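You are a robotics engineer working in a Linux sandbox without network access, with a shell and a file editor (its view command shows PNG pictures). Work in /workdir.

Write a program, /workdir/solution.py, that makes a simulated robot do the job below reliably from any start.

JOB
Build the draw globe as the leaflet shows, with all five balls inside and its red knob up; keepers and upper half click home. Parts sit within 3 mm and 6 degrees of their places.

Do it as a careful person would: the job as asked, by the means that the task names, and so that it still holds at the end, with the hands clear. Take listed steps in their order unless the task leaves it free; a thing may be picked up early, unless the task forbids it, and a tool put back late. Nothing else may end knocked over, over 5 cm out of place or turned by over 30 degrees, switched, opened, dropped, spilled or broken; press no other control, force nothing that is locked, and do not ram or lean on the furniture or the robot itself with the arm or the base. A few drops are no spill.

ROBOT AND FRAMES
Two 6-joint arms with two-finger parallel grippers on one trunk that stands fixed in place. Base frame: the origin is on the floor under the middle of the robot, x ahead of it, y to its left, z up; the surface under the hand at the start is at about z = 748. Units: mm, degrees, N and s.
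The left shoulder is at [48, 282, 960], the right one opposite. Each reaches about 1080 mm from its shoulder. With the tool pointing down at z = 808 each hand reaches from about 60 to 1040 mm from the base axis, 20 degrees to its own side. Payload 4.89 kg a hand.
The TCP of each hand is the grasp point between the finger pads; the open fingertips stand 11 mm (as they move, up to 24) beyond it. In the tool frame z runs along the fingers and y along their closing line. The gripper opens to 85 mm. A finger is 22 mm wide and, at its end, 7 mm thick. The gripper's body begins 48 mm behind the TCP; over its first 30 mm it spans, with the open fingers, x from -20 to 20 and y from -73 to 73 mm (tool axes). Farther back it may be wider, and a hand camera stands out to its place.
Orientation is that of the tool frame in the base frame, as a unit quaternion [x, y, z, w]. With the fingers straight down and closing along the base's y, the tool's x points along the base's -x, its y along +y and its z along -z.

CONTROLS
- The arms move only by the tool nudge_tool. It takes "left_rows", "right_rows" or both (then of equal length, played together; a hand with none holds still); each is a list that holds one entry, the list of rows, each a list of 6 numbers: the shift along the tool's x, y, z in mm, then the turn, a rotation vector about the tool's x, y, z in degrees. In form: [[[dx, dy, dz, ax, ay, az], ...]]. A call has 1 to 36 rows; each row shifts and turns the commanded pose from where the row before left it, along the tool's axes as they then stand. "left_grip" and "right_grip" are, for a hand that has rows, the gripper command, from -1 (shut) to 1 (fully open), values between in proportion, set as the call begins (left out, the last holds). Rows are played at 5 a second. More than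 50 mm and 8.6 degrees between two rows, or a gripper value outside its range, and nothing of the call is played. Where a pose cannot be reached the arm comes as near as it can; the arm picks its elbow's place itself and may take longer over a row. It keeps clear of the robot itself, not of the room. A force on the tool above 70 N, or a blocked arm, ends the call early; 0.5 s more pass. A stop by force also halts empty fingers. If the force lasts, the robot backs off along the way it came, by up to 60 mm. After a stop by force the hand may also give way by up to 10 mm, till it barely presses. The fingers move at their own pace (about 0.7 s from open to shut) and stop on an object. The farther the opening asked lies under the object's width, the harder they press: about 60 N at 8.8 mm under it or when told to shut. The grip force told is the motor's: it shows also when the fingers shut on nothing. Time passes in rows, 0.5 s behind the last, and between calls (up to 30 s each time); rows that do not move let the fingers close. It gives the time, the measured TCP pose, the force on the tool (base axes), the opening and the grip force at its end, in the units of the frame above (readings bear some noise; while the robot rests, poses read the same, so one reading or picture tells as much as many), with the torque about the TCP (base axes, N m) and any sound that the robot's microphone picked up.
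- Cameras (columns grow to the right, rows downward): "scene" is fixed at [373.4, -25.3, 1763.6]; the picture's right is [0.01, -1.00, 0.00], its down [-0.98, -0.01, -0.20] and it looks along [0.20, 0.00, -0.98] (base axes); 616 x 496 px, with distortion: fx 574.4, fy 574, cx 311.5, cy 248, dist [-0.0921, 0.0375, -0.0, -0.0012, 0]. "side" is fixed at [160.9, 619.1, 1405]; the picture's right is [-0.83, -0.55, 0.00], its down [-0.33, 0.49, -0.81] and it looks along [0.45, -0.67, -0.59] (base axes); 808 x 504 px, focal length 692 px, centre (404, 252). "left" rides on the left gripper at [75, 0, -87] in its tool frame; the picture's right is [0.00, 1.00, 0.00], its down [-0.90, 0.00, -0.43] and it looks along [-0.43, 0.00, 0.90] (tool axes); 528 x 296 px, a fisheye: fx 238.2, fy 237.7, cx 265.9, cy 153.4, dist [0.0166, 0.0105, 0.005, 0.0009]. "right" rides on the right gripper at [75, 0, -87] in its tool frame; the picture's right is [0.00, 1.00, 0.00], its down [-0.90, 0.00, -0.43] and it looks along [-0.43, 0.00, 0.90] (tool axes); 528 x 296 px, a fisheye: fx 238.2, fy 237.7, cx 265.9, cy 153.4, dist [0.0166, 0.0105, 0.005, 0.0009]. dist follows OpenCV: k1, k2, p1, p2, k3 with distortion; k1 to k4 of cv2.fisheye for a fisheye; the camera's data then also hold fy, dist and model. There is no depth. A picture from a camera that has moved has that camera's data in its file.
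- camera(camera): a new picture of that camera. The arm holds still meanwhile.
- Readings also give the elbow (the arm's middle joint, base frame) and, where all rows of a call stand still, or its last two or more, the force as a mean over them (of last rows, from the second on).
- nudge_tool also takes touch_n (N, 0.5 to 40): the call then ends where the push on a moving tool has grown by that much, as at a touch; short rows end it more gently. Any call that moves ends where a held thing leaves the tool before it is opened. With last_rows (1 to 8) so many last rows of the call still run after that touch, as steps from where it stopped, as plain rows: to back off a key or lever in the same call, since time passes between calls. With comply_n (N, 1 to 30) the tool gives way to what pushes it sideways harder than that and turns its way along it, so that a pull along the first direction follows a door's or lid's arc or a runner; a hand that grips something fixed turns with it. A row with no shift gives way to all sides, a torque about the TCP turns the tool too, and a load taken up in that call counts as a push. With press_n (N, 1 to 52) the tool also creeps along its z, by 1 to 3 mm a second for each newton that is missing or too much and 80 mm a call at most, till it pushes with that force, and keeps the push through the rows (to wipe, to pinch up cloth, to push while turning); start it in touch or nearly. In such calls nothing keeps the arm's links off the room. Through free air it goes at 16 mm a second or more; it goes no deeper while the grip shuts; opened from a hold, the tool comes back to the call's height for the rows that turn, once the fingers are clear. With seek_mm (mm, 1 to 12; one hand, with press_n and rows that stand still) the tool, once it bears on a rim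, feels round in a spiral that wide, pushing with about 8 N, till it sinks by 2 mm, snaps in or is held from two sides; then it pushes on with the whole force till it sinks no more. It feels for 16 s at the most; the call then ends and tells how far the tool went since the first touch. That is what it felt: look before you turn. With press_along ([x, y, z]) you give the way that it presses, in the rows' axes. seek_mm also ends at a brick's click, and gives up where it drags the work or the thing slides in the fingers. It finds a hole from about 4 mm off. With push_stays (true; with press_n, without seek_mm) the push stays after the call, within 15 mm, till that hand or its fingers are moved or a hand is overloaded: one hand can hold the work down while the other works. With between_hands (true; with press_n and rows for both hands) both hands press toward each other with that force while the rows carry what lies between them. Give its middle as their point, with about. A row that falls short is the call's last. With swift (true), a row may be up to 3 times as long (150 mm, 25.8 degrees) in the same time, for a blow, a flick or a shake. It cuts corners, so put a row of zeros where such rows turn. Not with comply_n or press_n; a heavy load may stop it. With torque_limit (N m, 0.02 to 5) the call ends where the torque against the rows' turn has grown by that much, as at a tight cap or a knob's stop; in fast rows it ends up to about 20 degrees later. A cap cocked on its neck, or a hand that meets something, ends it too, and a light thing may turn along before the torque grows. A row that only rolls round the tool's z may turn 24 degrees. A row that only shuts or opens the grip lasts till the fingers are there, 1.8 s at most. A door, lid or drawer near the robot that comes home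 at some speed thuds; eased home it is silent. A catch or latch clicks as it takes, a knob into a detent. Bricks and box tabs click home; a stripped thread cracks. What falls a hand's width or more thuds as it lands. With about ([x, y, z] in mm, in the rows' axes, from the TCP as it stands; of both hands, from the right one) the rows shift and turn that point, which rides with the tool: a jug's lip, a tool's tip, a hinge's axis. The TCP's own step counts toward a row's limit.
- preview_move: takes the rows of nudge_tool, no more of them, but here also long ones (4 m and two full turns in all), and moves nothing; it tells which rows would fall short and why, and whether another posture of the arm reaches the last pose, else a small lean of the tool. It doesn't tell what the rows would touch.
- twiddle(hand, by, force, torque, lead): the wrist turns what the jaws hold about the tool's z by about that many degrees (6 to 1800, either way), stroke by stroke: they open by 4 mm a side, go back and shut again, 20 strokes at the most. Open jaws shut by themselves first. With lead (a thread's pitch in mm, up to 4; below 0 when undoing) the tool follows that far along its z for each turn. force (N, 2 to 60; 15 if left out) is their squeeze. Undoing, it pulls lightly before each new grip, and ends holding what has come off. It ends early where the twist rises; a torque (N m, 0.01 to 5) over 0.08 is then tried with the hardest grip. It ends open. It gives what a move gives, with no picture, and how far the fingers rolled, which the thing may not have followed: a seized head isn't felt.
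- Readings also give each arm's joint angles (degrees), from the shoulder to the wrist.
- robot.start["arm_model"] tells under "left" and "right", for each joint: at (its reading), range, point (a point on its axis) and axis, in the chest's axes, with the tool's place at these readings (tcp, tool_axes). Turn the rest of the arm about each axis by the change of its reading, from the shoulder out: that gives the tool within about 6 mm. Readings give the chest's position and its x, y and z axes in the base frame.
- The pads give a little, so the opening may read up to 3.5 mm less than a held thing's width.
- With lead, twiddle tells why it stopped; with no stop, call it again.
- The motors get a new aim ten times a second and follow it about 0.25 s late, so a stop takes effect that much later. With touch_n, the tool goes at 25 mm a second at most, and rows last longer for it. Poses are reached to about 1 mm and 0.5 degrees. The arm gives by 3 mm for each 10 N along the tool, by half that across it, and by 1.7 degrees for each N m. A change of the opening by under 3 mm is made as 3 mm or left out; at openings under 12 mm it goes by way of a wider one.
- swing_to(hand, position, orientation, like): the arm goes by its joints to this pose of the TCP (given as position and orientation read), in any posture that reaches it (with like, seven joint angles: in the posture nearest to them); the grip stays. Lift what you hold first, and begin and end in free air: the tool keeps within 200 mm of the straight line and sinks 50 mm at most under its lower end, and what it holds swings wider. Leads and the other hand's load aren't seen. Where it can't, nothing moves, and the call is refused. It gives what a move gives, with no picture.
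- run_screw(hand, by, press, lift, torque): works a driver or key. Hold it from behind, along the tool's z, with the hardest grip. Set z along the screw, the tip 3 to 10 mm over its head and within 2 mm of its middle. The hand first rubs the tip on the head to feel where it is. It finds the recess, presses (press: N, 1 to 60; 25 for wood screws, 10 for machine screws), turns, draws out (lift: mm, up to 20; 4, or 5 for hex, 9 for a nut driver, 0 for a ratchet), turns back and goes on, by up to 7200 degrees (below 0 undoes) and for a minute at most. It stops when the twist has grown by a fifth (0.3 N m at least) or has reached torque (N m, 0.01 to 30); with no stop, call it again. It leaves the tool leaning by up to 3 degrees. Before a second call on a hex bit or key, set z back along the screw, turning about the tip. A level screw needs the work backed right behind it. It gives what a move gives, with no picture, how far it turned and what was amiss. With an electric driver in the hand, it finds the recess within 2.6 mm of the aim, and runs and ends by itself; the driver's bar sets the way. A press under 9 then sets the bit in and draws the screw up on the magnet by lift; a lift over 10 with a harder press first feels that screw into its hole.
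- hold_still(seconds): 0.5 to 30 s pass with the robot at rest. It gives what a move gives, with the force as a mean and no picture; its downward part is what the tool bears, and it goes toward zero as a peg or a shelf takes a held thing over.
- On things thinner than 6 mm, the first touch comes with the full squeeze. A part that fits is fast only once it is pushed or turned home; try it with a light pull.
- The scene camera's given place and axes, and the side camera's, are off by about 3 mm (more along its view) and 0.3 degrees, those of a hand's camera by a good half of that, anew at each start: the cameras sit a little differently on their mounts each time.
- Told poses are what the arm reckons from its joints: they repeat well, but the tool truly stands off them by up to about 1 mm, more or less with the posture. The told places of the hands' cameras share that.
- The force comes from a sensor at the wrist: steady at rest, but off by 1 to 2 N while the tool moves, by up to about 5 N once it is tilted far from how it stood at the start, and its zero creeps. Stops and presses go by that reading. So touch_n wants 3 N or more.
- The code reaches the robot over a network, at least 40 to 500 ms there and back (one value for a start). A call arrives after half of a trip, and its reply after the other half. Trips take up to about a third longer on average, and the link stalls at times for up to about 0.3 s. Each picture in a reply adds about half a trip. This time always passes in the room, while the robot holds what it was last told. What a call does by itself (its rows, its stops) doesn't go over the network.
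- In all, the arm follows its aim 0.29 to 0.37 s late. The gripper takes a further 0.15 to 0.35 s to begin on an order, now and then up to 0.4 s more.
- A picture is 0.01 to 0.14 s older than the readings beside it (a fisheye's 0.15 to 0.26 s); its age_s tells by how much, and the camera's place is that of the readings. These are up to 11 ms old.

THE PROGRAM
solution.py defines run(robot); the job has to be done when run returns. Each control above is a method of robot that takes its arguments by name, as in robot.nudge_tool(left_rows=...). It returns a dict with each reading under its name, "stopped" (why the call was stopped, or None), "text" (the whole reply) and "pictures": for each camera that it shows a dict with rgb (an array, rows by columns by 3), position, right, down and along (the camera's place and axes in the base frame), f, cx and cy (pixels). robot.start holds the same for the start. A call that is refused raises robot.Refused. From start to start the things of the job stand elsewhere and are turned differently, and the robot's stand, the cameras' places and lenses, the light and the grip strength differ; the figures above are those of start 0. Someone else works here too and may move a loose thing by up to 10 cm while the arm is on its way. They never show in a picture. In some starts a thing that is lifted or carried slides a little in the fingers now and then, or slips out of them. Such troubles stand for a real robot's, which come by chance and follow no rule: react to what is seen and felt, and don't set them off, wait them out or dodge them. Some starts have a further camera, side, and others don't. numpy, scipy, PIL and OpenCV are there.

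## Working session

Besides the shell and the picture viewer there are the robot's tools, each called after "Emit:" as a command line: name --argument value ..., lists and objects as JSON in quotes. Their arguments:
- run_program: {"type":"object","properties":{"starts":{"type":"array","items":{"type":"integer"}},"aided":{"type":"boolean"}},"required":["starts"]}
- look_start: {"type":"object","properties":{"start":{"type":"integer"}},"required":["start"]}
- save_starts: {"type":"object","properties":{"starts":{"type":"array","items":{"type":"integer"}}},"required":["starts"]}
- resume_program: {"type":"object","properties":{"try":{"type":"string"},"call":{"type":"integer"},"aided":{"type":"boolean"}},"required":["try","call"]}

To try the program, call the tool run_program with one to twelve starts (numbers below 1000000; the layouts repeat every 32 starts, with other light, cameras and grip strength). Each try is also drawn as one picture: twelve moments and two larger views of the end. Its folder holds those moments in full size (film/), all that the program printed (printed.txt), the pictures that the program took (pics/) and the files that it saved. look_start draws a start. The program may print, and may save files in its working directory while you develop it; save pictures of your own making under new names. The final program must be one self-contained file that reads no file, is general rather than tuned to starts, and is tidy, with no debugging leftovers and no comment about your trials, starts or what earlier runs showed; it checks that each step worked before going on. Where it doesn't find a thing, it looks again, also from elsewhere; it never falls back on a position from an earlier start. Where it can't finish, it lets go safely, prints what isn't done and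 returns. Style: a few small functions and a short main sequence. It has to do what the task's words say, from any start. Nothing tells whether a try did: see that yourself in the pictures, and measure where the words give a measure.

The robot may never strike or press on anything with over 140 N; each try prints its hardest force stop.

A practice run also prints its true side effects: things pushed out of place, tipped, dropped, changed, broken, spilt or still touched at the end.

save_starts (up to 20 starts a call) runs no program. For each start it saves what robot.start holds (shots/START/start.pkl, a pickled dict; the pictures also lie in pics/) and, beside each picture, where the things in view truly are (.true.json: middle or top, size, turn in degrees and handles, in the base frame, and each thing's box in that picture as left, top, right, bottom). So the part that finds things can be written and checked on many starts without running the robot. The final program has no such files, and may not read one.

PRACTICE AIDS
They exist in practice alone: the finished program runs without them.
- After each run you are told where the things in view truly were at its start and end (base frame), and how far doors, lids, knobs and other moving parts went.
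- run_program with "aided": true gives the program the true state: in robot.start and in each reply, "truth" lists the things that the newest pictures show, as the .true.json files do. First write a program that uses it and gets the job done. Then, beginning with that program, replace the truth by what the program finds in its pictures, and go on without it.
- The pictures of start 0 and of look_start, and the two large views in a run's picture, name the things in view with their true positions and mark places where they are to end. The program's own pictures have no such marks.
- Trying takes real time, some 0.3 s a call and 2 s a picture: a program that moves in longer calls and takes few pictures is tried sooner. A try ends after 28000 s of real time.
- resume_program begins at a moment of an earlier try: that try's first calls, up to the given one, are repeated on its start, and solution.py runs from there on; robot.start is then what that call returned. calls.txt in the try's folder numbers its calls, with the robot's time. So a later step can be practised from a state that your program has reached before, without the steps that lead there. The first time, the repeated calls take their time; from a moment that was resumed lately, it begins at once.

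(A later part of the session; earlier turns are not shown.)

```bash
cd /workdir && cat src/a_*.py src/b_*.py
```

```text
"""Builds the draw globe: finds each part with the hand cameras, plans a grasp and fits it."""
import collections
import contextlib
import copy
import functools
import itertools

import cv2
import numpy as np
from scipy.spatial.transform import Rotation

X, Y, Z = np.eye(3)
inv = np.linalg.inv


# ------------------------------------------------------------------ poses and solids

def pose(at=(0, 0, 0), turn=(0, 0, 0)):
    """A 4x4 pose from a place (mm) and a rotation vector (degrees)."""
    matrix = np.eye(4)
    matrix[:3, :3] = Rotation.from_rotvec(turn, degrees=True).as_matrix()
    matrix[:3, 3] = at
    return matrix


def turned(axis, degrees):
    return pose(turn=axis * degrees)


def turn_of(matrix):
    return Rotation.from_matrix(matrix[:3, :3]).as_rotvec(degrees=True)


def nudge(pivot, values):
    """The motion that shifts by three values and turns by three more, in the pivot's axes."""
    return pivot @ pose(values[:3], values[3:]) @ inv(pivot)


def carry(frame, points):
    return points @ frame[:3, :3].T + frame[:3, 3]


def length(vectors):
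    return np.sqrt(np.einsum('...i,...i->...', vectors, vectors))


def unit(vectors):
    return vectors / np.maximum(length(vectors), 1e-9)[..., None]


def box(x, y, z, frame=np.eye(4)):
    """A block; each extent is a (low, high) pair or a width about the middle."""
    spans = np.array([s if np.ndim(s) else (-s / 2, s / 2) for s in (x, y, z)], float)
    return 'box', frame @ pose(spans.mean(1)), np.diff(spans)[:, 0] / 2


def rod(radius, span, frame=np.eye(4)):
    """A cylinder along the frame's z."""
    return ('rod',) + box(2 * radius, 2 * radius, span, frame)[1:]


def ball(radius, at=(0, 0, 0)):
    return 'ball', pose(at), np.full(3, float(radius))


def solid_distance(solid, points):
    kind, frame, half = solid
    local = (points - frame[:3, 3]) @ frame[:3, :3]
    if kind == 'ball':
        return length(local) - half[0]
    if kind == 'rod':
        local[..., 0] = local[..., 1] = length(local[..., :2])
    over = np.abs(local) - half
    inside = np.minimum(np.maximum(np.maximum(over[..., 0], over[..., 1]), over[..., 2]), 0)
    return length(np.maximum(over[..., kind == 'rod':], 0)) + inside


def solid_edges(solid, step):
    """Points on a solid's edges: rows of place, tangent and the two faces' normals."""
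    kind, frame, half = solid
    rows = []
    if kind == 'box':
        for (t, a, b), i, j in itertools.product([(X, Y, Z), (Y, Z, X), (Z, X, Y)], (-1, 1), (-1, 1)):
            count = max(2, round(2 * half @ t / step))
            rows += [[(t * ((2 * k + 1) / count - 1) + i * a + j * b) * half, t, i * a, j * b]
                     for k in range(count)]
    if kind == 'rod':
        for angle, i in itertools.product(np.arange(0, 2 * np.pi, step / half[0]), (-1, 1)):
            out = X * np.cos(angle) + Y * np.sin(angle)
            rows.append([(out + i * Z) * half, np.cross(Z, out), out, i * Z])
    rows = np.reshape(rows, (-1, 4, 3)) @ frame[:3, :3].T
    rows[:, 0] += frame[:3, 3]
    return rows


def solid_skin(solid, step):
    """Points on a solid's curved faces: rows of place and normal."""
    kind, frame, half = solid
    rows = np.zeros((0, 2, 3))
    if kind == 'rod':
        count = max(2, round(2 * half[2] / step))
        angle, height = np.meshgrid(np.arange(36) * np.pi / 18, (2 * np.arange(count) + 1) / count - 1)
        out = np.stack([np.cos(angle), np.sin(angle), 0 * angle], -1).reshape(-1, 3)
        rows = np.stack([(out + height.reshape(-1, 1) * Z) * half, out], 1)
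    if kind == 'ball':
        height = np.linspace(-1, 1, 400)
        angle, across = np.arange(400) * 2.39996, np.sqrt(1 - height ** 2)
        out = np.stack([across * np.cos(angle), across * np.sin(angle), height], 1)
        rows = np.stack([out * half, out], 1)
    rows = rows @ frame[:3, :3].T
    rows[:, 0] += frame[:3, 3]
    return rows


class Shape:
    """Solids less holes. `marks` only add edges; `bulk` only takes up room (glass, margins)."""

    def __init__(self, solids, holes=(), marks=(), bulk=(), step=3.0):
        self.solids, self.holes, self.bulk = list(solids), list(holes), list(bulk)
        self.marks, self.step = list(marks), step
        corners = np.array(list(itertools.product((-1, 1), repeat=3)))
        corners = np.vstack([carry(frame, corners * half) for _, frame, half in self.solids + self.bulk])
        self.bounds = box(*zip(corners.min(0), corners.max(0)))

    def distance(self, points, with_bulk=False):
        solids = self.solids + self.bulk * with_bulk
        result = np.min([solid_distance(s, points) for s in solids], 0, initial=1e4)
        for hole in self.holes:
            result = np.maximum(result, -solid_distance(hole, points))
        return result

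    def surface(self, step):
        """Points all over the outside, about `step` apart."""
        points = []
        for kind, frame, half in self.solids + self.bulk:
            grid = itertools.product(*[np.linspace(-1, 1, max(2, round(2 * h / step) + 1)) for h in half])
            cube = np.array([p for p in grid if np.abs(p).max() == 1])
            rounded = slice({'box': 0, 'rod': 2, 'ball': 3}[kind])
            cube[:, rounded] = unit(cube[:, rounded]) * np.abs(cube[:, rounded]).max(1, keepdims=True, initial=0)
            points.append(carry(frame, cube * half))
        points = np.vstack(points)
        return points[np.abs(self.distance(points, True)) < 0.05]

    def points(self):
        return self.surface(1.5 + length(self.bounds[2]) / 12)

    def filled(self):
        return Shape(self.solids + self.bulk)

    def hulls(self):
        return [Shape([solid]).surface(max(10, solid[2].max() / 8)) for solid in self.solids]

    def creases(self):
        rows = np.vstack([solid_edges(s, self.step) for s in self.solids + self.holes])
        filled = sum(self.distance(rows[:, 0] + 0.1 * (i * rows[:, 2] + j * rows[:, 3])) < 0
                     for i in (-1, 1) for j in (-1, 1))
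        marked = [solid_edges(s, self.step) for s in self.marks]
        return np.vstack([rows[filled % 2 == 1]] + marked)[:, :2]

    def skin(self):
        rows = np.vstack([solid_skin(s, self.step) for s in self.solids])
        return rows[np.abs(self.distance(rows[:, 0])) < 0.05]


class Thing:
    """A shape at a pose; `doubt` is by how many mm it may really stand out beyond that."""

    def __init__(self, shape, where, doubt=1.0):
        self.shape, self.pose, self.doubt = shape, where, doubt

    @property
    def middle(self):
        return carry(self.pose, self.shape.bounds[1][:3, 3])

    def distance(self, points, with_bulk=False, reach=40):
        """Distance from the thing; beyond `reach` that from its bounding box will do."""
        local = carry(inv(self.pose), points)
        result = solid_distance(self.shape.bounds, local)
        near = result < reach
        if near.any():
            result[near] = self.shape.distance(local[near], with_bulk)
        return result


def distance(things, points, with_bulk=False):
    result = np.full(points.shape[:-1], 1e4)
    for thing in things:
        result = np.minimum(result, thing.distance(points, with_bulk))
    return result


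# ------------------------------------------------------------------ the hand

CAMERA_MOUNT = pose((75, 0, -87), -25.5 * Y) @ turned(Z, 90)
ALONG_X = turned(Y, 90)
DOWN = turned(Y, 180)


def fingertip(gap):
    """How far the fingertips stand beyond the TCP at this opening."""
    return np.sqrt(57.5 ** 2 - (gap / 2 - 5.5) ** 2) - 33


def finger_solids(gap):
    """The two pads with their backs, and the links behind them."""
    tip, pad = fingertip(gap), gap / 2
    solids = [box(width, (pad + inner, pad + outer), (tip - back, tip - front), side)
              for width, inner, outer, back, front in
              [(22, 0, 7.5, 37.5, 0), (15, 7, 13.5, 37.5, 10), (28, 2, 24, 48, 36), (40, 0, 31, 85, 44)]
              for side in (np.eye(4), turned(Z, 180))]
    return solids[:4], solids[4:]


PAD_FACES = np.array(list(itertools.product(np.linspace(-10, 10, 11), (-0.5, 0.5), np.arange(-31, 0, 1.5))))
PALM = [rod(38, (-150, -63)), box(40, 60, (-70, -48))]
CAMERA_BODY = [box(44, 36, (-40, 3), CAMERA_MOUNT), box((30, 80), 24, (-125, -100))]
PAD_EDGES = np.array([((x, y * side, z), along) for side in (-1, 1) for x, y, z, along in
                      [(x, y, z, Z) for x, y in ((-11, 42.55), (11, 44.1)) for z in range(-22, 5, 2)]
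                      + [(x, 42.55, z, X) for x in range(-6, 7, 2) for z in (10.7, -26.8)]])


def contact(shape, tool, gap):
    """How much of the pads lies on the shape, with the tool at this pose in the shape's frame."""
    faces = carry(tool, PAD_FACES * (1, gap, 1) + fingertip(gap) * Z)
    return (shape.distance(faces) < 0.8) @ (1 - (PAD_FACES[:, 0] / 13) ** 2)


@functools.cache
def gripper_shape(gap):
    pads, links = finger_solids(gap)
    return Shape(pads + links + PALM)


@functools.cache
def gripper_points(gap, coarseness=1):
    """Points on the hand, each with the extra room that it wants: rows of x, y, z, room."""
    pads, links = finger_solids(gap)
    rows = []
    for solids, step, room in (pads, 3.5, 0), (links, 8, 2), (PALM + CAMERA_BODY, 14, 8):
        points = Shape(solids).surface(step * coarseness)
        rows.append(np.c_[points, np.full(len(points), room)])
    return np.vstack(rows)


# ------------------------------------------------------------------ the bench and the kit

def socket(x, y, size, foot, top):
    """The four walls of a holder."""
    (long, wide), at, wall = size, pose((x, y, 0)), 4.3
    return [wall_box for side in (at, at @ turned(Z, 180)) for wall_box in
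            (box((long / 2 - wall, long / 2), wide, (foot, top), side),
             box(long - 2 * wall, (wide / 2 - wall, wide / 2), (foot, top), side))]


TABLE_HEIGHT = 740
BENCH = Shape(
    [box((-165, 135), (125, 290), (0, 8)), box((-165, 135), (-295, -125), (0, 8)),
     box((-160, -100), 60, (0, 4)), *socket(-130, 0, (55, 27), 4, 16),
     *socket(-45, 190, (33, 25), 8, 26), *socket(-45, 255, (33, 25), 8, 26),
     *socket(-120, 190, (20, 24.5), 8, 16), *socket(-120, 255, (20, 24.5), 8, 16)],
    bulk=[rod(22, (8, 15), pose((65, 208, 0)))]
    + [rod(8, (8, 16), pose((x, y, 0))) for x, y in
       [(-125, -155), (-125, -210), (-125, -265), (-70, -183), (-70, -237)]],
    step=6)
TABLE = Shape([box((-207, 600), 2400, (-60, 0))])
LEANING = pose(154 * X, 28.5 * Y)
LEAFLET = Shape([box((0, 3), 420, (0, 306), LEANING)], bulk=[box((0, 200), 420, (0, 306), LEANING)], step=8)
SHIRTS = Shape([box((-142, 66), (366, 600), (0, 62))])
OTHER_KIT = Shape([box((-165, 135), (-1000, -360), (0, 8)), rod(27, (8, 35), pose((-60, -410, 0))),
                   box((-145, -115), (-500, -395), (8, 26)), rod(25, (8, 60), pose((65, -445, 0))),
                   rod(55, (45, 114), pose((65, -445, 0))), box((48, 82), (-540, -350), (105, 115)),
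                   box((0, 200), (-1000, -400), (0, 306), LEANING)])

BASE = Shape([box(190, 110, (0, 24))],
             [box((x - 7.6, x + 7.6), 23.4, (6, 24)) for x in (-73, 73)], step=4)
UPRIGHT = Shape([box(14, 34, (18, 117.8)), box(14, 22, (0, 18))], [box(14, 10, (100, 117.8))])
KEEPER = Shape([box(16, 34, 12), box(13.4, 9, (-14.5, -6))], step=2)
WHEEL = Shape([rod(21.6, 16, ALONG_X)], marks=[box(16, 15.6, 15.6)], step=2)
BALL = Shape([ball(7.5)])
LOWER_HALF = Shape(
    [rod(54, 13.6), rod(6.8, 129, ALONG_X), rod(4, 166, ALONG_X),
     box((82.5, 100), 8, 8), box((-100, -82.5), 8, 8)],
    [rod(47, 13.6), ball(47), box(110, 110, (6.8, 60))],
    marks=[rod(19, (-44.6, -44.5))], bulk=[ball(50), rod(18, (-56, -47))])
UPPER_HALF = Shape([rod(54, (7, 12)), rod(46, (0, 7)), rod(12, (55, 73))],
                   [rod(43, (0, 12)), box(110, 110, (-60, 0))], bulk=[ball(50, (0, 0, 7))])


def spins(axis, step):
    return [turned(axis, angle) for angle in range(0, 360, step)]


class Kind:
    """A kind of thing. It may lie in any of its `rests`; `twins` are the turns that leave it the
    same. `pinches` are frames whose y is a line along which the fingers may close on it, each
    with the width there; the fingers come in at the `angles`, `depths` and `offsets` about it."""

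    def __init__(self, name, shape, colour, rests, twins, slack, pinches=(), angles=(), depths=(), offsets=(0,)):
        self.name, self.shape, self.colour, self.slack = name, shape, colour, slack
        self.rests, self.twins = np.array(rests), np.array(twins)
        self.choices = pinches, angles, depths, offsets
        self.size = length(shape.bounds[2])

    def apart(self, one, other):
        """By how many mm and how many degrees two poses of it differ."""
        shift = length(carry(one, self.shape.bounds[1][:3, 3]) - carry(other, self.shape.bounds[1][:3, 3]))
        trace = np.trace((inv(one) @ other @ self.twins)[:, :3, :3], axis1=1, axis2=2).max()
        return np.array([shift, np.degrees(np.arccos(np.clip((trace - 1) / 2, -1, 1)))])

    def all_ways(self, poses):
        """The poses, each turned in the ways that leave the part the same."""
        return np.array([where @ twin for where in poses for twin in self.twins[::len(self.twins) // 13 + 1]])

    def probes(self):
        """Points inside it, just outside it, on its edges and on its surface."""
        random = np.random.default_rng(0)
        _, frame, half = self.shape.bounds
        margin = 4 + self.size / 20
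        points = carry(frame, random.uniform(-1, 1, (30000, 3)) * (half + margin + 2))
        depth = self.shape.distance(points)
        return (points[depth < -1.5][:60], points[np.abs(depth - margin) < 2][:60],
                random.permutation(self.shape.creases[:, 0])[:120],
                random.permutation(self.shape.points)[:100])

    def grips(self):
        """The TCP's poses on the part, the widths there, and the shares of the best contact."""
        found = []
        for (frame, width), angle, depth, offset, flip in itertools.product(*self.choices, HALF_TURNS):
            grip = frame @ DOWN @ turned(Y, angle) @ pose((offset, 0, depth - fingertip(width))) @ flip
            if self.shape.distance(carry(grip, gripper_points(width + 8)[::3, :3]), True).min() > 1:
                found.append((grip, width, contact(self.shape, grip, width)))
        grips, widths, contacts = map(np.array, zip(*found))
        return grips, widths, contacts / contacts.max()


class Part(Thing):
    def __init__(self, kind, where):
        super().__init__(kind.shape, where, doubt=2)
        self.kind, self.fitted, self.clicked = kind, False, False
        self.snags = []  # tool poses at which grasping it failed
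        self.laid_at = np.zeros(3)

    def settle(self, supports):
        """Lays it level, and onto its support, if it nearly lies so."""
        up, middle = self.pose[2, :3], self.middle
        level = unit(np.where(np.abs(up) < 0.05, 0, up))
        self.pose = self.pose @ pose(turn=np.degrees(np.cross(level, up)))
        self.pose = pose(middle - self.middle) @ self.pose
        gap = distance(supports, carry(self.pose, self.shape.points), True).min()
        if abs(gap) < 2 + self.kind.size / 20:
            self.pose = pose(-gap * Z) @ self.pose


DARK, WOOD, WALNUT, RED, YELLOW, EDGE, ROOM = range(7)
LEVEL = [np.eye(4)]
ANY_FACE = [*spins(X, 180), turned(X, 90), turned(Y, 90)]
HALF_TURNS = spins(Z, 180)
FIXED = 1e-3
SLIDING = 4, 4, FIXED, FIXED, FIXED, 3
ROLLING = 3, 3, 1.5, FIXED, FIXED, FIXED
TUMBLING = 3, 3, 1.5, 5, 5, 5
ALL_ROUND = range(-165, 181, 15)
BENCHES = Kind('bench', BENCH, WOOD, LEVEL, LEVEL, SLIDING)
BASES = Kind('base', BASE, WALNUT, LEVEL, HALF_TURNS, SLIDING)
UPRIGHTS = Kind('upright', UPRIGHT, WOOD, ANY_FACE, HALF_TURNS, TUMBLING,
                [(pose(z * Z, yaw * Z), width) for z in (65, 100) for yaw, width in ((0, 34), (90, 14))],
                ALL_ROUND, (0, 4, 8, 15))
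KEEPERS = Kind('keeper', KEEPER, DARK, ANY_FACE, HALF_TURNS, TUMBLING,
               [(np.eye(4), 34), (turned(Z, 90), 16), (pose(-4.25 * Z, 90 * X), 20.5)],
               ALL_ROUND, (-2.5, -1.5, -0.5, 1, 3, 5), (-3, 0, 3))
WHEELS = Kind('hand wheel', WHEEL, DARK, [ALONG_X, *spins(X, 30)[:3]],
              [a @ b for a in spins(X, 90) for b in HALF_TURNS], TUMBLING,
              [(spin, 43) for spin in spins(X, 15)[:12]], ALL_ROUND, (-1, 2, 6, 10), (-4, 0, 4))
BALLS = Kind('ball', BALL, YELLOW, LEVEL, spins(Z, 30), ROLLING, [(spin, 15) for spin in spins(Z, 15)[:12]],
             (-45, -30, -15, 0, 15, 30, 45), (2, 3.5, 5), (-8.5, -5, 0, 5, 8.5))
LOWER_HALVES = Kind('lower half', LOWER_HALF, RED, LEVEL, HALF_TURNS, TUMBLING,
                    [(turned(Z, side + yaw) @ pose(51 * Y), 8) for side in (0, 180) for yaw in (-40, -20, 0, 20, 40)],
                    (-15, 0, 15), (2, 4))
UPPER_HALVES = Kind('upper half', UPPER_HALF, RED, LEVEL, spins(Z, 5), TUMBLING,
                    [(spin @ pose(66 * Z), 24) for spin in spins(Z, 20)[:9]], (-15, 0, 15), (4, 7))

# The parts' places on the base, whose name plate faces -y, in the order of the leaflet's steps.
PLACES = {UPRIGHTS: [pose((x, 0, 6.2)) for x in (-73, 73)],
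          LOWER_HALVES: [pose((0, 0, 110))],
          KEEPERS: [pose((x, 0, 130.2)) for x in (-73, 73)],
          WHEELS: [pose((90.5, 0, 110))],
          BALLS: [pose((0, 0, 92))] * 5,
          UPPER_HALVES: [pose((0, 0, 110))]}
```

```bash
cd /workdir && cat src/c_*.py src/d_*.py
```

```text
# ------------------------------------------------------------------ pictures

EDGE_CONTRAST = 0.015
GAMMA = 2.2
SURE, LIKELY = 0.8, 0.55


def ramp(values, zero, one):
    return ((values - zero) / (one - zero)).clip(0, 1)


def edge_tensor(image, faint):
    """Per pixel: the products of the image's slopes, and the square of a slope too faint to count."""
    across, down = (cv2.Scharr(image, -1, dx, 1 - dx, scale=1 / 32) for dx in (1, 0))
    return np.stack([across * across, across * down, down * down, faint ** 2], -1)


class View:
    """A hand camera's picture, with the hand's own fingers as they stood in it."""

    def __init__(self, picture, arm):
        self.arm, self.hand, self.told = arm, gripper_shape(round(arm.gap)), np.eye(4)
        self.told[:3] = np.stack([picture[key] for key in ('right', 'down', 'along', 'position')], 1)
        self.focal = np.array([picture['f'], picture['fy']])
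        self.centre = np.array([picture['cx'], picture['cy']])
        self.lens = np.array(picture['dist'])
        self.rgb = cv2.GaussianBlur(picture['rgb'].astype(np.float32), (0, 0), 0.6)
        light = cv2.GaussianBlur((picture['rgb'].astype(np.float32) / 255 + 0.1) ** GAMMA, (0, 0), 0.6)
        self.tensor = edge_tensor(light, EDGE_CONTRAST * GAMMA * cv2.GaussianBlur(light, (0, 0), 2)).mean(2)

    def by_hue(self):
        view, yellow = copy.copy(self), np.log(self.rgb + 8) @ np.float32([0.5, 0.5, -1])
        view.tensor = edge_tensor(yellow, np.full_like(yellow, 0.04))
        return view

    def suited_to(self, thing):
        """This view; for a ball, which is about as bright as wood, with the edges of hue instead."""
        return self.by_hue if thing.shape is BALL else self

    @property
    def tool(self):
        return pose(self.arm.offset) @ self.told @ inv(CAMERA_MOUNT)

    @property
    def camera(self):
        return self.tool @ self.arm.mount

    def colours(self):
        """Per pixel: how much it looks like each colour, like an edge and like wood in shade."""
        logs = np.log(self.rgb + 8)
        neutral = self.rgb[(np.abs(np.diff(logs)).max(-1) < 0.15) & (self.rgb.min(-1) > 110)]
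        white = np.percentile(np.vstack([neutral, np.full((500, 3), 200)]), 70, axis=0)
        red, yellow = np.moveaxis(-np.diff(logs - np.log(white + 8)), -1, 0)
        light = (self.rgb / white).max(-1)
        wood = ramp(red, 0.04, 0.1) * ramp(yellow, 0.1, 0.2) * ramp(yellow - red, -0.04, 0.03)
        patches = ramp(yellow - np.abs(red), 0.18, 0.32) * ramp(red, -0.05, 0) * ramp(light, 0.5, 0.7)
        edge = np.sqrt(self.tensor[..., 0] + self.tensor[..., 2])
        around = cv2.GaussianBlur(edge, (0, 0), 3)
        return np.stack([
            ramp(light, 0.7, 0.5) * ramp(np.abs(red), 0.13, 0.07) * ramp(np.abs(yellow), 0.2, 0.1),
            wood,
            ramp(light, 0.9, 0.7) * ramp(red, 0.03, 0.1) * ramp(yellow, 0.35, 0.22),
            ramp(red - yellow, 0.15, 0.45),
            cv2.erode(cv2.dilate(patches, np.ones((9, 9))), np.ones((7, 7))),
            cv2.GaussianBlur((edge - around) / (around + 1.5 * np.sqrt(self.tensor[..., 3])), (0, 0), 0.7),
            ramp(light / np.median([1, *light[wood > 0.9]]), 0.92, 0.78)], -1).astype(np.float16)

    def cues(self, backdrop):
        """The colours, less the lit wood of the backdrop, and last where they count at all."""
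        cues, everywhere = self.colours.astype(np.float32), np.moveaxis(np.indices(self.rgb.shape[:2])[::-1], 0, -1)
        cues[..., WOOD] *= 1 - 0.75 * self.covered(backdrop) * (1 - cues[..., -1])
        cues[..., -1] = 1
        return cues * (self.within(everywhere) & ~self.covered([Thing(self.hand, self.tool)]))[..., None]

    def covered(self, things):
        mask = np.zeros(self.rgb.shape[:2], np.uint8)
        for thing in things:
            for hull in thing.shape.hulls:
                local = carry(inv(self.camera) @ thing.pose, hull)
                spots = self.pixels(local[unit(local)[:, 2] > 0.2]).astype(np.int32)
                if len(spots):
                    cv2.fillConvexPoly(mask, cv2.convexHull(spots), 1)
        return cv2.dilate(mask, np.ones((7, 7))) > 0

    def pixels(self, local):
        """Where points given in the camera's frame appear."""
        aside = length(local[..., :2]) + 1e-9
        angle = np.arctan2(aside, local[..., 2])
        bent = angle * (1 + np.polyval([*self.lens[::-1], 0], angle ** 2))
        return local[..., :2] * (bent / aside)[..., None] * self.focal + self.centre

    def project(self, points):
        return self.pixels(carry(inv(self.camera), points))

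    def within(self, pixels):
        size = np.array(self.rgb.shape[1::-1])
        return ((pixels > 2) & (pixels < size - 3)).all(-1) & (length(pixels - self.centre) < 262)

    def sees(self, points, things=()):
        """Which points lie in the picture with none of the things, nor the hand, before them."""
        seen, rays = self.within(self.project(points)), self.camera[:3, 3] - points
        sight = points[::10, None] + np.linspace(0, 1, 20)[:, None] * rays[::10, None]
        things = [thing for thing in (Thing(self.hand, self.tool), *things)
                  if thing.distance(sight, reach=-np.inf).min(initial=np.inf) < 20]
        depth, rays = length(rays) - 25, unit(rays)
        gone = np.full(len(points), 0.7)
        for _ in range(40):
            active = np.flatnonzero(seen & (gone < depth))
            if not len(active):
                break
            room = distance(things, points[active] + gone[active, None] * rays[active])
            seen[active] = room > -0.02
            gone[active] += np.maximum(room, 0.3 * gone[active].clip(max=12))
        return seen

    def outline(self, thing, others=()):
        """The thing's edges that show here, as places and tangents in its own frame."""
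        eye = carry(inv(thing.pose), self.camera[:3, 3])
        skin = thing.shape.skin
        rays = unit(eye - skin[:, 0])
        rim = np.abs((rays * skin[:, 1]).sum(1)) < 0.087
        rims = np.stack([skin[rim, 0] + 0.05 * skin[rim, 1], np.cross(skin[rim, 1], rays[rim])], 1)
        edges = np.vstack([thing.shape.creases, rims])
        edges = edges[np.abs((unit(eye - edges[:, 0]) * edges[:, 1]).sum(1)) < 0.97]
        return edges[self.sees(carry(thing.pose, edges[:, 0]), {thing, *others})]

    def edge_normals(self, placing, edges):
        """Pixels of the edges under a thing-to-camera placing, and the normals to them there."""
        spots = self.pixels(carry(placing, edges[:, 0]))
        along = unit(self.pixels(carry(placing, edges[:, 0] + 0.1 * edges[:, 1])) - spots)
        return spots, along[:, ::-1] * (1, -1)

    def nearest_edges(self, spots, normals, spread):
        """How far along each normal the picture's edge lies (pixels), and how sure that is."""
        steps = np.arange(-np.ceil(5 * spread) - 1, np.ceil(5 * spread) + 2) / 2
        line = (spots[:, None] + steps[:, None] * normals[:, None]).astype(np.float32)
        tensor = cv2.remap(self.tensor, line, None, cv2.INTER_CUBIC)
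        nx, ny = normals.T[..., None]
        facing = (tensor[..., 0] * nx * nx + 2 * tensor[..., 1] * nx * ny + tensor[..., 2] * ny * ny).clip(1e-9)
        total = np.maximum(tensor[..., 0] + tensor[..., 2], facing)
        slope = np.sqrt(facing)
        before, here, after = slope[:, :-2], slope[:, 1:-1], slope[:, 2:]
        peak = (here > before) & (here >= after)
        offset = steps[1:-1] + peak * 0.25 * (before - after) / np.minimum(before - 2 * here + after, -1e-9)
        strength = (facing / (total + np.abs(tensor[..., 3])))[:, 1:-1] ** 3
        weight = peak * strength * np.exp(-0.5 * (offset / spread) ** 2)
        vote = weight * np.sqrt(here)
        return (vote * offset).sum(1) / (vote.sum(1) + 1e-9), weight.max(1)


def match_edges(sightings, slack, spreads):
    """Least-squares fit of parameters, each held near zero by its slack, to the pictures' edges.

    A sighting is (view, edges, placing), where placing(parameters) leads into the camera's frame.
    """
    values, nudges = np.zeros(len(slack)), 0.01 * np.eye(len(slack))
    for spread in spreads:
        normal_matrix = np.diag(np.array(slack, float) ** -2)
        pull = -normal_matrix @ values
        for view, edges, placing in (sighting for sighting in sightings if len(sighting[1])):
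            spots, normals = view.edge_normals(placing(values), edges)
            offsets, weights = view.nearest_edges(spots, normals, spread)
            weights *= min(1, 40 / len(edges))
            moved = view.pixels(np.array([carry(placing(values + n), edges[:, 0]) for n in nudges]))
            rates = ((moved - spots) * normals).sum(-1) / 0.01
            normal_matrix += rates * weights @ rates.T
            pull += rates @ (weights * offsets)
        values += np.linalg.solve(normal_matrix, pull)
    return values


def refine(group, views, others, slack, pivot=None):
    """Moves the things together onto the pictures' edges, within about `slack`: three shifts and
    three turns in the pivot's axes."""
    pivot = pose(group[0].middle) if pivot is None else pivot
    for spreads in (3, 2, 1.5), (1, 1, 0.7, 0.7):
        sightings = [(view.suited_to(thing), view.outline(thing, [*group, *others]),
                      lambda values, view=view, thing=thing: inv(view.camera) @ nudge(pivot, values) @ thing.pose)
                     for view in views for thing in group]
        motion = nudge(pivot, match_edges(sightings, slack, spreads))
        for thing in group:
            thing.pose = motion @ thing.pose


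def calibrate(arm, views, things):
    """Fits how the camera sits on the hand and how far off the arm reckons, from its open pads
    and from things whose places are known."""
    def mount(values):
        return arm.mount @ pose(values[:3], values[3:6])

    for spreads in (3, 2, 2), (1.5, 1, 1, 0.7, 0.7):
        sightings = [(view, PAD_EDGES, lambda values: inv(mount(values))) for view in views]
        sightings += [(view, view.outline(thing, things), lambda values, view=view, thing=thing:
                       inv(pose(values[6:]) @ view.tool @ mount(values)) @ thing.pose)
                      for view in views for thing in things]
        values = match_edges(sightings, np.repeat((1.5, 0.3, 2), 3), spreads)
        arm.mount, arm.offset = mount(values), arm.offset + values[6:]


def edge_share(group, views, others=(), unseen=0.0):
    """How much of the things' outlines the pictures bear out; `unseen` where they show none."""
    weights = [np.full(10, unseen)]
    for thing, view in itertools.product(group, views):
        edges = view.outline(thing, others)
        if len(edges):
            spots, normals = view.edge_normals(inv(view.camera) @ thing.pose, edges)
            weights.append(view.suited_to(thing).nearest_edges(spots, normals, 0.8)[1])
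    return np.concatenate(weights).mean()


def best_fit(shape, starts, views, others, slack, pivot):
    """Refines a shape from each of the starting poses; gives the fit that the edges bear out best."""
    trials = [Thing(shape, start) for start in starts]
    for trial in trials:
        refine([trial], views, others, slack, pivot)
    return max(trials, key=lambda trial: edge_share([trial], views, others))


def colour_at(points, colour, views, things):
    """The colour's cue at the points, once for each view that shows them."""
    return [float(view.colours[round(row), round(column), colour]) for view in views
            for column, row in view.project(points[view.sees(points, things)])]


def likeness(part, views, others):
    """About 1 where the views show the part at its pose, near 0 where not; NaN if it is hidden."""
    inside = carry(part.pose, part.kind.probes[0])
    opaque = [Thing(other.shape.filled, other.pose) for other in others if other is not part]
    colours = colour_at(inside, part.kind.colour, views, opaque)
    if len(colours) < len(inside) / 4:
        return np.nan
    if part.kind is BALLS:
        return np.mean(colours) + edge_share([part], views, others) / 2
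    return min(1, 2 * np.mean(colours)) * edge_share([part], views, others) / 0.55


def still_there(part, view, others):
    """Whether one view, with its glare and its narrow sight, speaks for the part being at its pose."""
    return edge_share([part], [view], others, 0.5) > 0.25 or not likeness(part, [view], others) < LIKELY


def has_slid(shape, hold, before, after):
    """Whether a held part's edges have left the pixels where an earlier view shows them."""
    edges = before.outline(Thing(shape, before.tool @ hold))
    spots, normals = before.edge_normals(inv(before.arm.mount) @ hold, edges)
    offsets, weights = before.nearest_edges(spots, normals, 1.5)
    spots, weights = spots + offsets[:, None] * normals, weights * normals[:, 1] ** 2
    shifts = np.arange(-8, 9)
    shares = np.array([after.nearest_edges(spots + (0, shift), normals, 0.8)[1] @ weights for shift in shifts])
    return shares[np.abs(shifts) < 2].max() < max(0.27 * weights.sum(), 0.7 * shares[np.abs(shifts) > 2].max())


def read_roll(wheel, views):
    """Turns the wheel about its axis to match its square insert, trusting near, head-on views most."""
    grid = np.stack(np.meshgrid(*2 * [np.arange(-12, 12.1, 0.4)]), -1)
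    total = 0
    for view in views:
        eye = carry(inv(wheel.pose), view.camera[:3, 3])
        face = carry(wheel.pose, np.insert(grid, 0, 8.4 * np.sign(eye[0]), -1))
        face = cv2.remap(view.rgb[..., 0], view.project(face).astype(np.float32), None, cv2.INTER_CUBIC)
        down, across = np.gradient(face)
        slopes = (across + 1j * down)[(length(grid) > 5.5) & (length(grid) < 12)] + 1e-9
        total += (eye[0] / (eye @ eye)) ** 4 * (slopes ** 4 / np.abs(slopes) ** 2).sum() / (np.abs(slopes) ** 2).sum()
    wheel.pose = wheel.pose @ turned(X, np.degrees(np.angle(total)) / 4)


# ------------------------------------------------------------------ finding things

class Evidence:
    """A block of space; each cell holds the mean of the cues that the views show there."""

    def __init__(self, views, region, step, supports, backdrop=()):
        _, frame, half = region
        counts = (2 * half / step).astype(int) + 1
        self.views, self.supports = views, supports
        self.frame = frame @ pose(-half) @ np.diag([step, step, step, 1])
        self.places = carry(self.frame.astype(np.float32), np.moveaxis(np.indices(counts, np.float32), 0, -1))
        self.cues = np.zeros((*counts, ROOM + 1), np.float32)
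        for view in views:
            cues, to_camera = view.cues(backdrop), inv(view.camera).astype(np.float32)
            for layer, places in zip(self.cues, self.places):
                local = carry(to_camera, places)
                shown = cv2.remap(cues, view.pixels(local).astype(np.float32), None, cv2.INTER_LINEAR)
                layer += shown * (300 / length(local).clip(250))[..., None] ** 3
        self.cues /= self.cues[..., -1:] + 0.3
        self.cues[[0, -1]] = self.cues[:, [0, -1]] = self.cues[:, :, [0, -1]] = -0.5
        self.explain({*supports, *backdrop})
        self.cues[..., ROOM] = [distance(supports, places, True) for places in self.places]

    def explain(self, things):
        """Takes the room of known things out of the evidence."""
        for thing, (layer, places) in itertools.product(things, zip(self.cues, self.places)):
            depth = Thing(thing.shape.filled, thing.pose).distance(places, reach=2)
            layer[depth < 1, :ROOM] = layer[depth < 1, :ROOM].clip(max=-0.01)
            layer[depth < -1.5, :ROOM] = -0.5

    def sample(self, poses, points, cue):
        if len(poses) > 4000:
            return np.vstack([self.sample(half, points, cue) for half in np.array_split(poses, 2)])
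        cells = (inv(self.frame) @ poses).astype(np.float32)
        at = cells[:, :3, :3] @ points.T.astype(np.float32) + cells[:, :3, 3:] + 0.5
        at = np.ravel_multi_index(at.astype(np.int32).transpose(1, 0, 2), self.cues.shape[:3], mode='clip')
        return self.cues.reshape(-1, self.cues.shape[3])[at, cue]

    def score(self, kind, poses):
        """High where a part has its colour inside, none outside, edges on its own, and a support."""
        inside, outside, edges, room = map(functools.partial(self.sample, poses), kind.probes,
                                           (kind.colour, kind.colour, EDGE, ROOM))
        return (inside.mean(1) - outside.clip(0).sum(1) / ((outside >= 0).sum(1) + 1)
                + 2 * edges.sum(1) / max(1, edges.shape[1]) - 0.04 * (np.abs(room.min(1)) - 1.5).clip(0))

    def guesses(self, kind, count):
        """The likeliest different poses, by hill climbing from many places of the right colour."""
        random, swarm = np.random.default_rng(0), 2000 + 8000 * len(kind.rests) * bool(len(kind.probes[2]))
        odds = self.cues[..., kind.colour].clip(0) ** 2 * (0.03 + self.cues[..., EDGE].clip(0))
        odds = (odds * (self.cues[..., ROOM] < 2 * kind.size)).ravel() + 1e-9
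        seeds = self.places.reshape(-1, 3)[random.choice(len(odds), swarm, p=odds / odds.sum(dtype=float))]
        leaning = (random.random(swarm) < 0.4) & (kind.slack is TUMBLING)
        free = leaning[:, None] | (Z > 0)
        turns = (Rotation.from_rotvec(random.normal(0, 0.4, (swarm, 3)) * free)
                 * Rotation.from_rotvec(random.uniform(0, 2 * np.pi, (swarm, 1)) * Z))
        poses = random.choice(kind.rests, swarm)
        poses[:, :3, :3] = turns.as_matrix() @ poses[:, :3, :3]
        poses[:, :3, 3] = seeds - np.einsum('nij,nj->ni', poses[:, :3, :3], random.choice(kind.probes[0], swarm))
        for _ in range(3):
            poses[:, 2, 3] -= self.sample(poses, kind.probes[3], ROOM).min(1)
        scores, middle = np.full(swarm, -np.inf), kind.shape.bounds[1][:3, 3]
        for stride in np.geomspace(3 + kind.size / 10, 0.5, 80):
            steps = random.normal(0, stride, (2, len(poses), 3)) * (random.random((2, len(poses), 3)) < 0.6)
            trials = poses.copy()
            trials[:, :3, :3] = Rotation.from_rotvec(steps[0] * free / kind.size).as_matrix() @ poses[:, :3, :3]
            steps[1, ~free[:, 0], 2] *= 0.3
            trials[:, :3, 3] += steps[1] + (poses - trials)[:, :3, :3] @ middle
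            tried = self.score(kind, trials) - 0.03 * free[:, 0]
            poses[tried > scores], scores = trials[tried > scores], np.maximum(tried, scores)
            keep = np.argsort(-scores)[:int(0.9 * len(scores)) + 60]
            poses, scores, free = poses[keep], scores[keep], free[keep]
        found, flip = [], nudge(pose(middle), [0, 0, 0, *180 * (Y if len(kind.rests) > 1 else Z)])
        for where in poses:
            near = [apart for other in found if (apart := kind.apart(where, other))[0] < kind.size]
            if len(found) < count and len(near) < 3 and all((apart > (5, 20)).any() for apart in near):
                found += [where, where @ flip] if not near and kind.apart(where, where @ flip)[1] > 20 else [where]
        return found

    def find(self, kind, known, count=9):
        """The best fit of a part of this kind, and its likeness."""
        fits, taken = [], [Thing(thing.shape.filled, thing.pose) for thing in known if thing.shape is not SHIRTS]
        for where in self.guesses(kind, count):
            part, merit = Part(kind, where), self.score(kind, where[None])[0]
            views = nearest_views(self.views, part.middle)
            part.settle(self.supports)
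            refine([part], views, known, kind.slack)
            part.settle(self.supports)
            free = np.mean(distance(taken, carry(part.pose, kind.probes[0])) < 0) < 0.15
            like = free * np.nan_to_num(likeness(part, views, known))
            fits.append((like + free + min(merit, self.score(kind, part.pose[None])[0] + 0.15), part, like))
        return max(fits, key=lambda fit: fit[0])[1:]


def nearest_views(views, point):
    views = [view for view in views if view.sees(point[None])[0]]
    return sorted(views, key=lambda view: length(view.camera[:3, 3] - point))[:5]
```

```bash
cd /workdir && cat src/e_*.py src/f_*.py
```

```text
# ------------------------------------------------------------------ the arms

SLIDE = 25  # how far a carried part may sink in the fingers unnoticed


class Trouble(Exception):
    """A step that did not go as planned."""


def blend(start, goal, spin, step):
    """Poses on the straight way to `goal`, going round by `spin` degrees about the tool's z."""
    swing = turn_of(inv(start) @ goal @ turned(Z, -spin))
    shift = goal[:3, 3] - start[:3, 3]
    count = int(max(length(shift) / step, (length(swing) + abs(spin)) / 7.5)) + 1
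    return [pose(t * shift) @ start @ pose(turn=t * swing) @ turned(Z, t * spin)
            for t in np.arange(1, count + 1) / count]


def straightened(tool):
    """The tool pose swung the short way till its fingers point down."""
    swing = np.degrees(np.arccos(-tool[2, 2].clip(-1, 1))) * unit(np.cross(Z, -tool[2, :3]))
    return tool @ pose(turn=swing)


class Arm:
    """One arm: where it can reach, what room it takes up, and its calls to the robot."""

    def __init__(self, robot, name):
        self.robot, self.name = robot, name
        self.side = 1 if name == 'left' else -1
        self.mount, self.offset, self.bias = CAMERA_MOUNT, np.zeros(3), np.zeros(3)
        self.reading, self.clicked = robot.start, False
        self.load = self.hold = self.grasp_view = None
        self.tool = self.measured

        model = robot.start['arm_model'][name]
        points, sideways = np.array(model['point']), np.array(model['axis'][1])
        in_plane = points - np.outer(points @ sideways, sideways)
        self.shoulder = points[0] + robot.start['chest position']
        self.offsets = (points[[3, 4, 5]] - points[0]) @ sideways
        self.upper_arm, self.forearm = length(in_plane[3] - in_plane[1]), length(in_plane[4] - in_plane[3])
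        self.hand = abs((points[5] - model['tcp']) @ model['axis'][6])
        self.wrist = length(np.cross(points[5] - model['tcp'], model['axis'][6]))

    @property
    def gap(self):
        return self.reading[f'{self.name}_finger_gap']

    @property
    def squeezing(self):
        return self.reading[f'{self.name}_gripper_force'] > 10

    @property
    def measured(self):
        turn = Rotation.from_quat(self.reading[f'{self.name}_orientation']).as_rotvec(degrees=True)
        return pose(self.reading[f'{self.name}_position'] + self.offset + self.bias, turn)

    def look(self):
        """Takes a picture; its place also tells the tool's pose more finely than the readings do."""
        view = View(self.robot.camera(camera=self.name)['pictures'][self.name], self)
        self.bias = self.bias + 0.5 * (view.tool[:3, 3] - self.measured[:3, 3])
        self.follow(view.tool)
        return view

    def follow(self, tool):
        self.tool = tool
        if self.load:
            self.load.pose = tool @ self.hold

    def posture(self, tools):
        """For tool poses: how far out of reach (below 0 if within), the last joint's angle, and the
        joints' places."""
        axis, centre = tools[:, :3, 2], tools[:, :3, 3] - self.hand * tools[:, :3, 2]
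        out = centre - self.shoulder
        radius = np.maximum(length(out[:, :2]), 140)
        heading = np.arctan2(out[:, 1], out[:, 0]) - np.arcsin(self.offsets[2] / radius)
        ahead = np.outer(np.cos(heading), X) + np.outer(np.sin(heading), Y)
        sideways = np.cross(Z, ahead)
        link = np.cross(axis, sideways)
        slant, link = length(link), unit(link)
        twist = np.degrees(np.arctan2((np.cross(link, -tools[:, :3, 0]) * axis).sum(1),
                                      (link * -tools[:, :3, 0]).sum(1)))
        wrist = centre - self.wrist * link
        reach = wrist - self.offsets[2] * sideways - self.shoulder
        span = length(reach)
        along = (self.upper_arm ** 2 - self.forearm ** 2 + span ** 2) / (2 * span)
        rise = np.sqrt((self.upper_arm ** 2 - along ** 2).clip(0))
        elbow = self.shoulder + along[:, None] * unit(reach) + rise[:, None] * np.cross(unit(reach), sideways)
        excess = np.max([span / (self.upper_arm + self.forearm) - 0.975, 1 - span / 240, 1 - radius / 260,
                         np.abs(twist) / 165 - 1, 0.3 - slant, -0.2 - (link * ahead).sum(1)], 0)
        chain = [elbow + self.offsets[0] * sideways, self.shoulder + reach + self.offsets[1] * sideways,
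                 wrist, centre, centre + 65 * axis]
        return excess, twist, np.stack(chain, 1)

    def strain(self, tools):
        """How awkward tool poses are: far tilted, far twisted or out of reach."""
        excess, twist, _ = self.posture(tools)
        tilt = np.degrees(np.arccos(-tools[:, 2, 2].clip(-1, 1)))
        strain = (tilt / 45) ** 2 / 2 + (tilt / 60) ** 6 + (twist / 155) ** 8
        return np.where((excess < 0) & (tilt < 85), strain, np.inf)

    def risk(self, tools, things, gap=None, coarseness=1):
        """For each tool pose: 0 with arm, hand and load far from the things, 1 at a touch."""
        tools = np.reshape(tools, (-1, 4, 4))
        excess, _, chain = self.posture(tools)
        shares = np.linspace(0, 1, 5)[:, None, None, None]
        links = chain[:, :-1] * shares + chain[:, 1:] * (1 - shares)
        points = gripper_points(round(self.gap if gap is None else gap), coarseness)
        if self.load and gap is None:
            points = np.vstack([points, np.pad(carry(self.hold, self.load.shape.points), ((0, 0), (0, 1)))])
        placed = points[:, :3] @ tools[:, :3, :3].transpose(0, 2, 1) + tools[:, None, :3, 3]
        total = 40 * excess.clip(0)
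        for thing in things:
            room = (thing.distance(links, True, reach=110) - 70).min((0, 2))
            near = thing.distance(placed[:, ::len(points) // 35], reach=-np.inf).min(1) < 70
            room[near] = np.minimum(room[near], (thing.distance(placed[near], True) - points[:, 3]).min(1))
            total += np.where(room > 0, np.exp(-room.clip(0) / thing.doubt), 1 - room)
        return total

    def way(self, start, goal, step):
        twists = self.posture(np.array([start, goal]))[1]
        return blend(start, goal, twists[1] - twists[0], step)

    def play(self, tools, settle=2, gap=None, **options):
        """Runs through the poses; tells whether it got through without being stopped."""
        steps = [inv(a) @ b for a, b in zip([self.tool, *tools], tools)]
        rows = [[*map(float, step[:3, 3]), *map(float, turn_of(step))] for step in steps] + [[0.0] * 6] * settle
        if gap is not None:
            options[f'{self.name}_grip'] = float(np.clip(gap / 42.5 - 1, -1, 1))
        for first in range(0, len(rows), 36):
            try:
                self.reading = self.robot.nudge_tool(**{f'{self.name}_rows': [rows[first:first + 36]]}, **options)
            except self.robot.Refused as refusal:
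                self.follow(self.measured)
                raise Trouble(f'a move was refused: {refusal}') from refusal
            self.clicked |= 'snap' in str(self.reading.get('heard'))
            if self.reading['stopped']:
                break
        goal = [self.tool, *tools][-1]
        error = inv(goal) @ self.measured
        astray = max(length(error[:3, 3]), length(turn_of(error))) > 1.5
        self.follow(self.measured if astray or self.reading['stopped'] or 'press_n' in options else goal)
        if self.load and self.gap < 4:
            part, self.load = self.load, None
            part.pose = pose((*part.middle[:2], TABLE_HEIGHT + 10))
            raise Trouble('it slipped out of the fingers')
        return not self.reading['stopped']

    def move(self, goal, step=30, **options):
        return self.play(self.way(self.tool, goal, step), **options)

    def shift(self, offset, step=15, **options):
        return self.move(pose(offset) @ self.tool, step, **options)

    def set_gap(self, gap):
        self.play([], settle=1, gap=gap)

    def press(self, force, direction, **options):
        self.play([], settle=6, press_n=force, press_along=(direction @ self.tool[:3, :3]).tolist(), **options)

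    def route(self, goal, things, overhead):
        """A way to `goal` clear of the things: straight if short, else up, across and down."""
        far = length((goal - self.tool)[:3, 3]) > 130
        allowed = 0.05 + 1.2 * self.risk([self.tool, goal], things).max()
        best, heights = (allowed + 0.7, None), np.arange(min(self.tool[2, 3], goal[2, 3]), 1200, 25)
        for upright, height in itertools.product((False, True), heights):
            raised = [pose(Z * max(0, height - end[2, 3])) @ end for end in (self.tool, goal)]
            across = [straightened(end) for end in raised] if upright else raised
            corners = [self.tool, raised[0], *across, raised[1], goal]
            legs = [leg for leg in zip(corners, corners[1:]) if not np.allclose(*leg)] or [(goal, goal)]
            crossing = np.array([across[0], *self.way(*across, 20)])
            risk = far * self.risk(crossing, [overhead], coarseness=3).max()
            if self.load and risk < best[0]:
                risk += min(0.3, self.risk(pose(-SLIDE * Z) @ crossing, things, coarseness=3).max())
            if risk < best[0]:
                risk += self.risk([tool for leg in legs for tool in self.way(*leg, 12)], things).max()
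            if risk < best[0]:
                best = risk, [tool for leg in legs for tool in (*self.way(*leg, 20 if self.load else 40), leg[1])][:-1]
            if risk < allowed:
                break
        if best[1] is None:
            raise Trouble(f'the {self.name} arm has no clear way')
        return best[1]


# ------------------------------------------------------------------ choosing a grasp

Grasp = collections.namedtuple('Grasp', 'cost arm part grip width seat')
PLAY = 10
STANDOFF = 32
GOOD, FAIR, HOPELESS = 8, 11, 22


def way_in(tool):
    """Upward, as nearly as the space between the pads allows."""
    return unit(Z - tool[:3, 1] * tool[2, 1])


def awkwardness(arm, tools):
    """The arm's strain at the tool poses, which it must also be able to reach from well above."""
    flat = tools.reshape(-1, 4, 4)
    above = flat.copy()
    above[:, 2, 3] = (flat[:, 2, 3] + 60).clip(TABLE_HEIGHT + 240)
    return np.maximum(arm.strain(flat), arm.strain(above)).reshape(tools.shape[:-2])


def best_seat(arm, places, width, entry, things, limit=HOPELESS):
    """Of the tool poses at which a held part could be let go: the least cost, and which it is."""
    strains, best = awkwardness(arm, places), (np.inf, 0)
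    least = strains + 10 * arm.risk(places, things, width + PLAY, 3)
    for tried, index in enumerate(np.argsort(least)):
        if least[index] >= min(limit, best[0] - 0.5 * tried):
            break
        way = [pose(offset) @ places[index] for offset in
               (0 * Z, STANDOFF / 2 * entry, STANDOFF * entry, STANDOFF * entry + 40 * Z, 30 * way_in(places[index]))]
        risk = max(arm.risk(way[:4], things, width).max(), arm.risk(way[::4], things, width + PLAY).max())
        best = min(best, (strains[index] + 10 * risk, index))
    return best


def best_grasp(arm, part, seats, entry, things):
    """The safest grip that takes the part from where it lies to one of the seats."""
    grips, widths, contacts = part.kind.grips
    seats = part.kind.all_ways(seats)
    picks, places = part.pose @ grips, seats @ grips[:, None]
    at_part = awkwardness(arm, picks) + 4 * (1 - contacts)
    for snag in part.snags:
        at_part += 5 * (length((picks - snag)[:, :3, 3]) + 20 * length((picks - snag)[:, :3, 2]) < 8)
    least = at_part + awkwardness(arm, places).min(1)
    for width in set(widths):
        some = (widths == width) & (least < HOPELESS)
        least[some] += 10 * arm.risk(picks[some], things, width + PLAY, 3)
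    best = Grasp(HOPELESS, arm, part, None, None, None)
    for tried, i in enumerate(np.argsort(least)[:200]):
        if least[i] >= best.cost - 0.02 * tried * (best.grip is not None):
            break
        descent = [pose(way_in(picks[i]) * rise) @ picks[i] for rise in (0, 10, 25, 50)]
        cost = at_part[i] + 10 * max(arm.risk(descent, things, widths[i] + PLAY).max(),
                                     arm.risk([picks[i], pose(25 * Z) @ picks[i]], things, widths[i]).max())
        more, j = best_seat(arm, places[i], widths[i], entry, things, best.cost - cost)
        if cost + more < best.cost:
            best = Grasp(cost + more, arm, part, grips[i], widths[i], seats[j])
    return best
```

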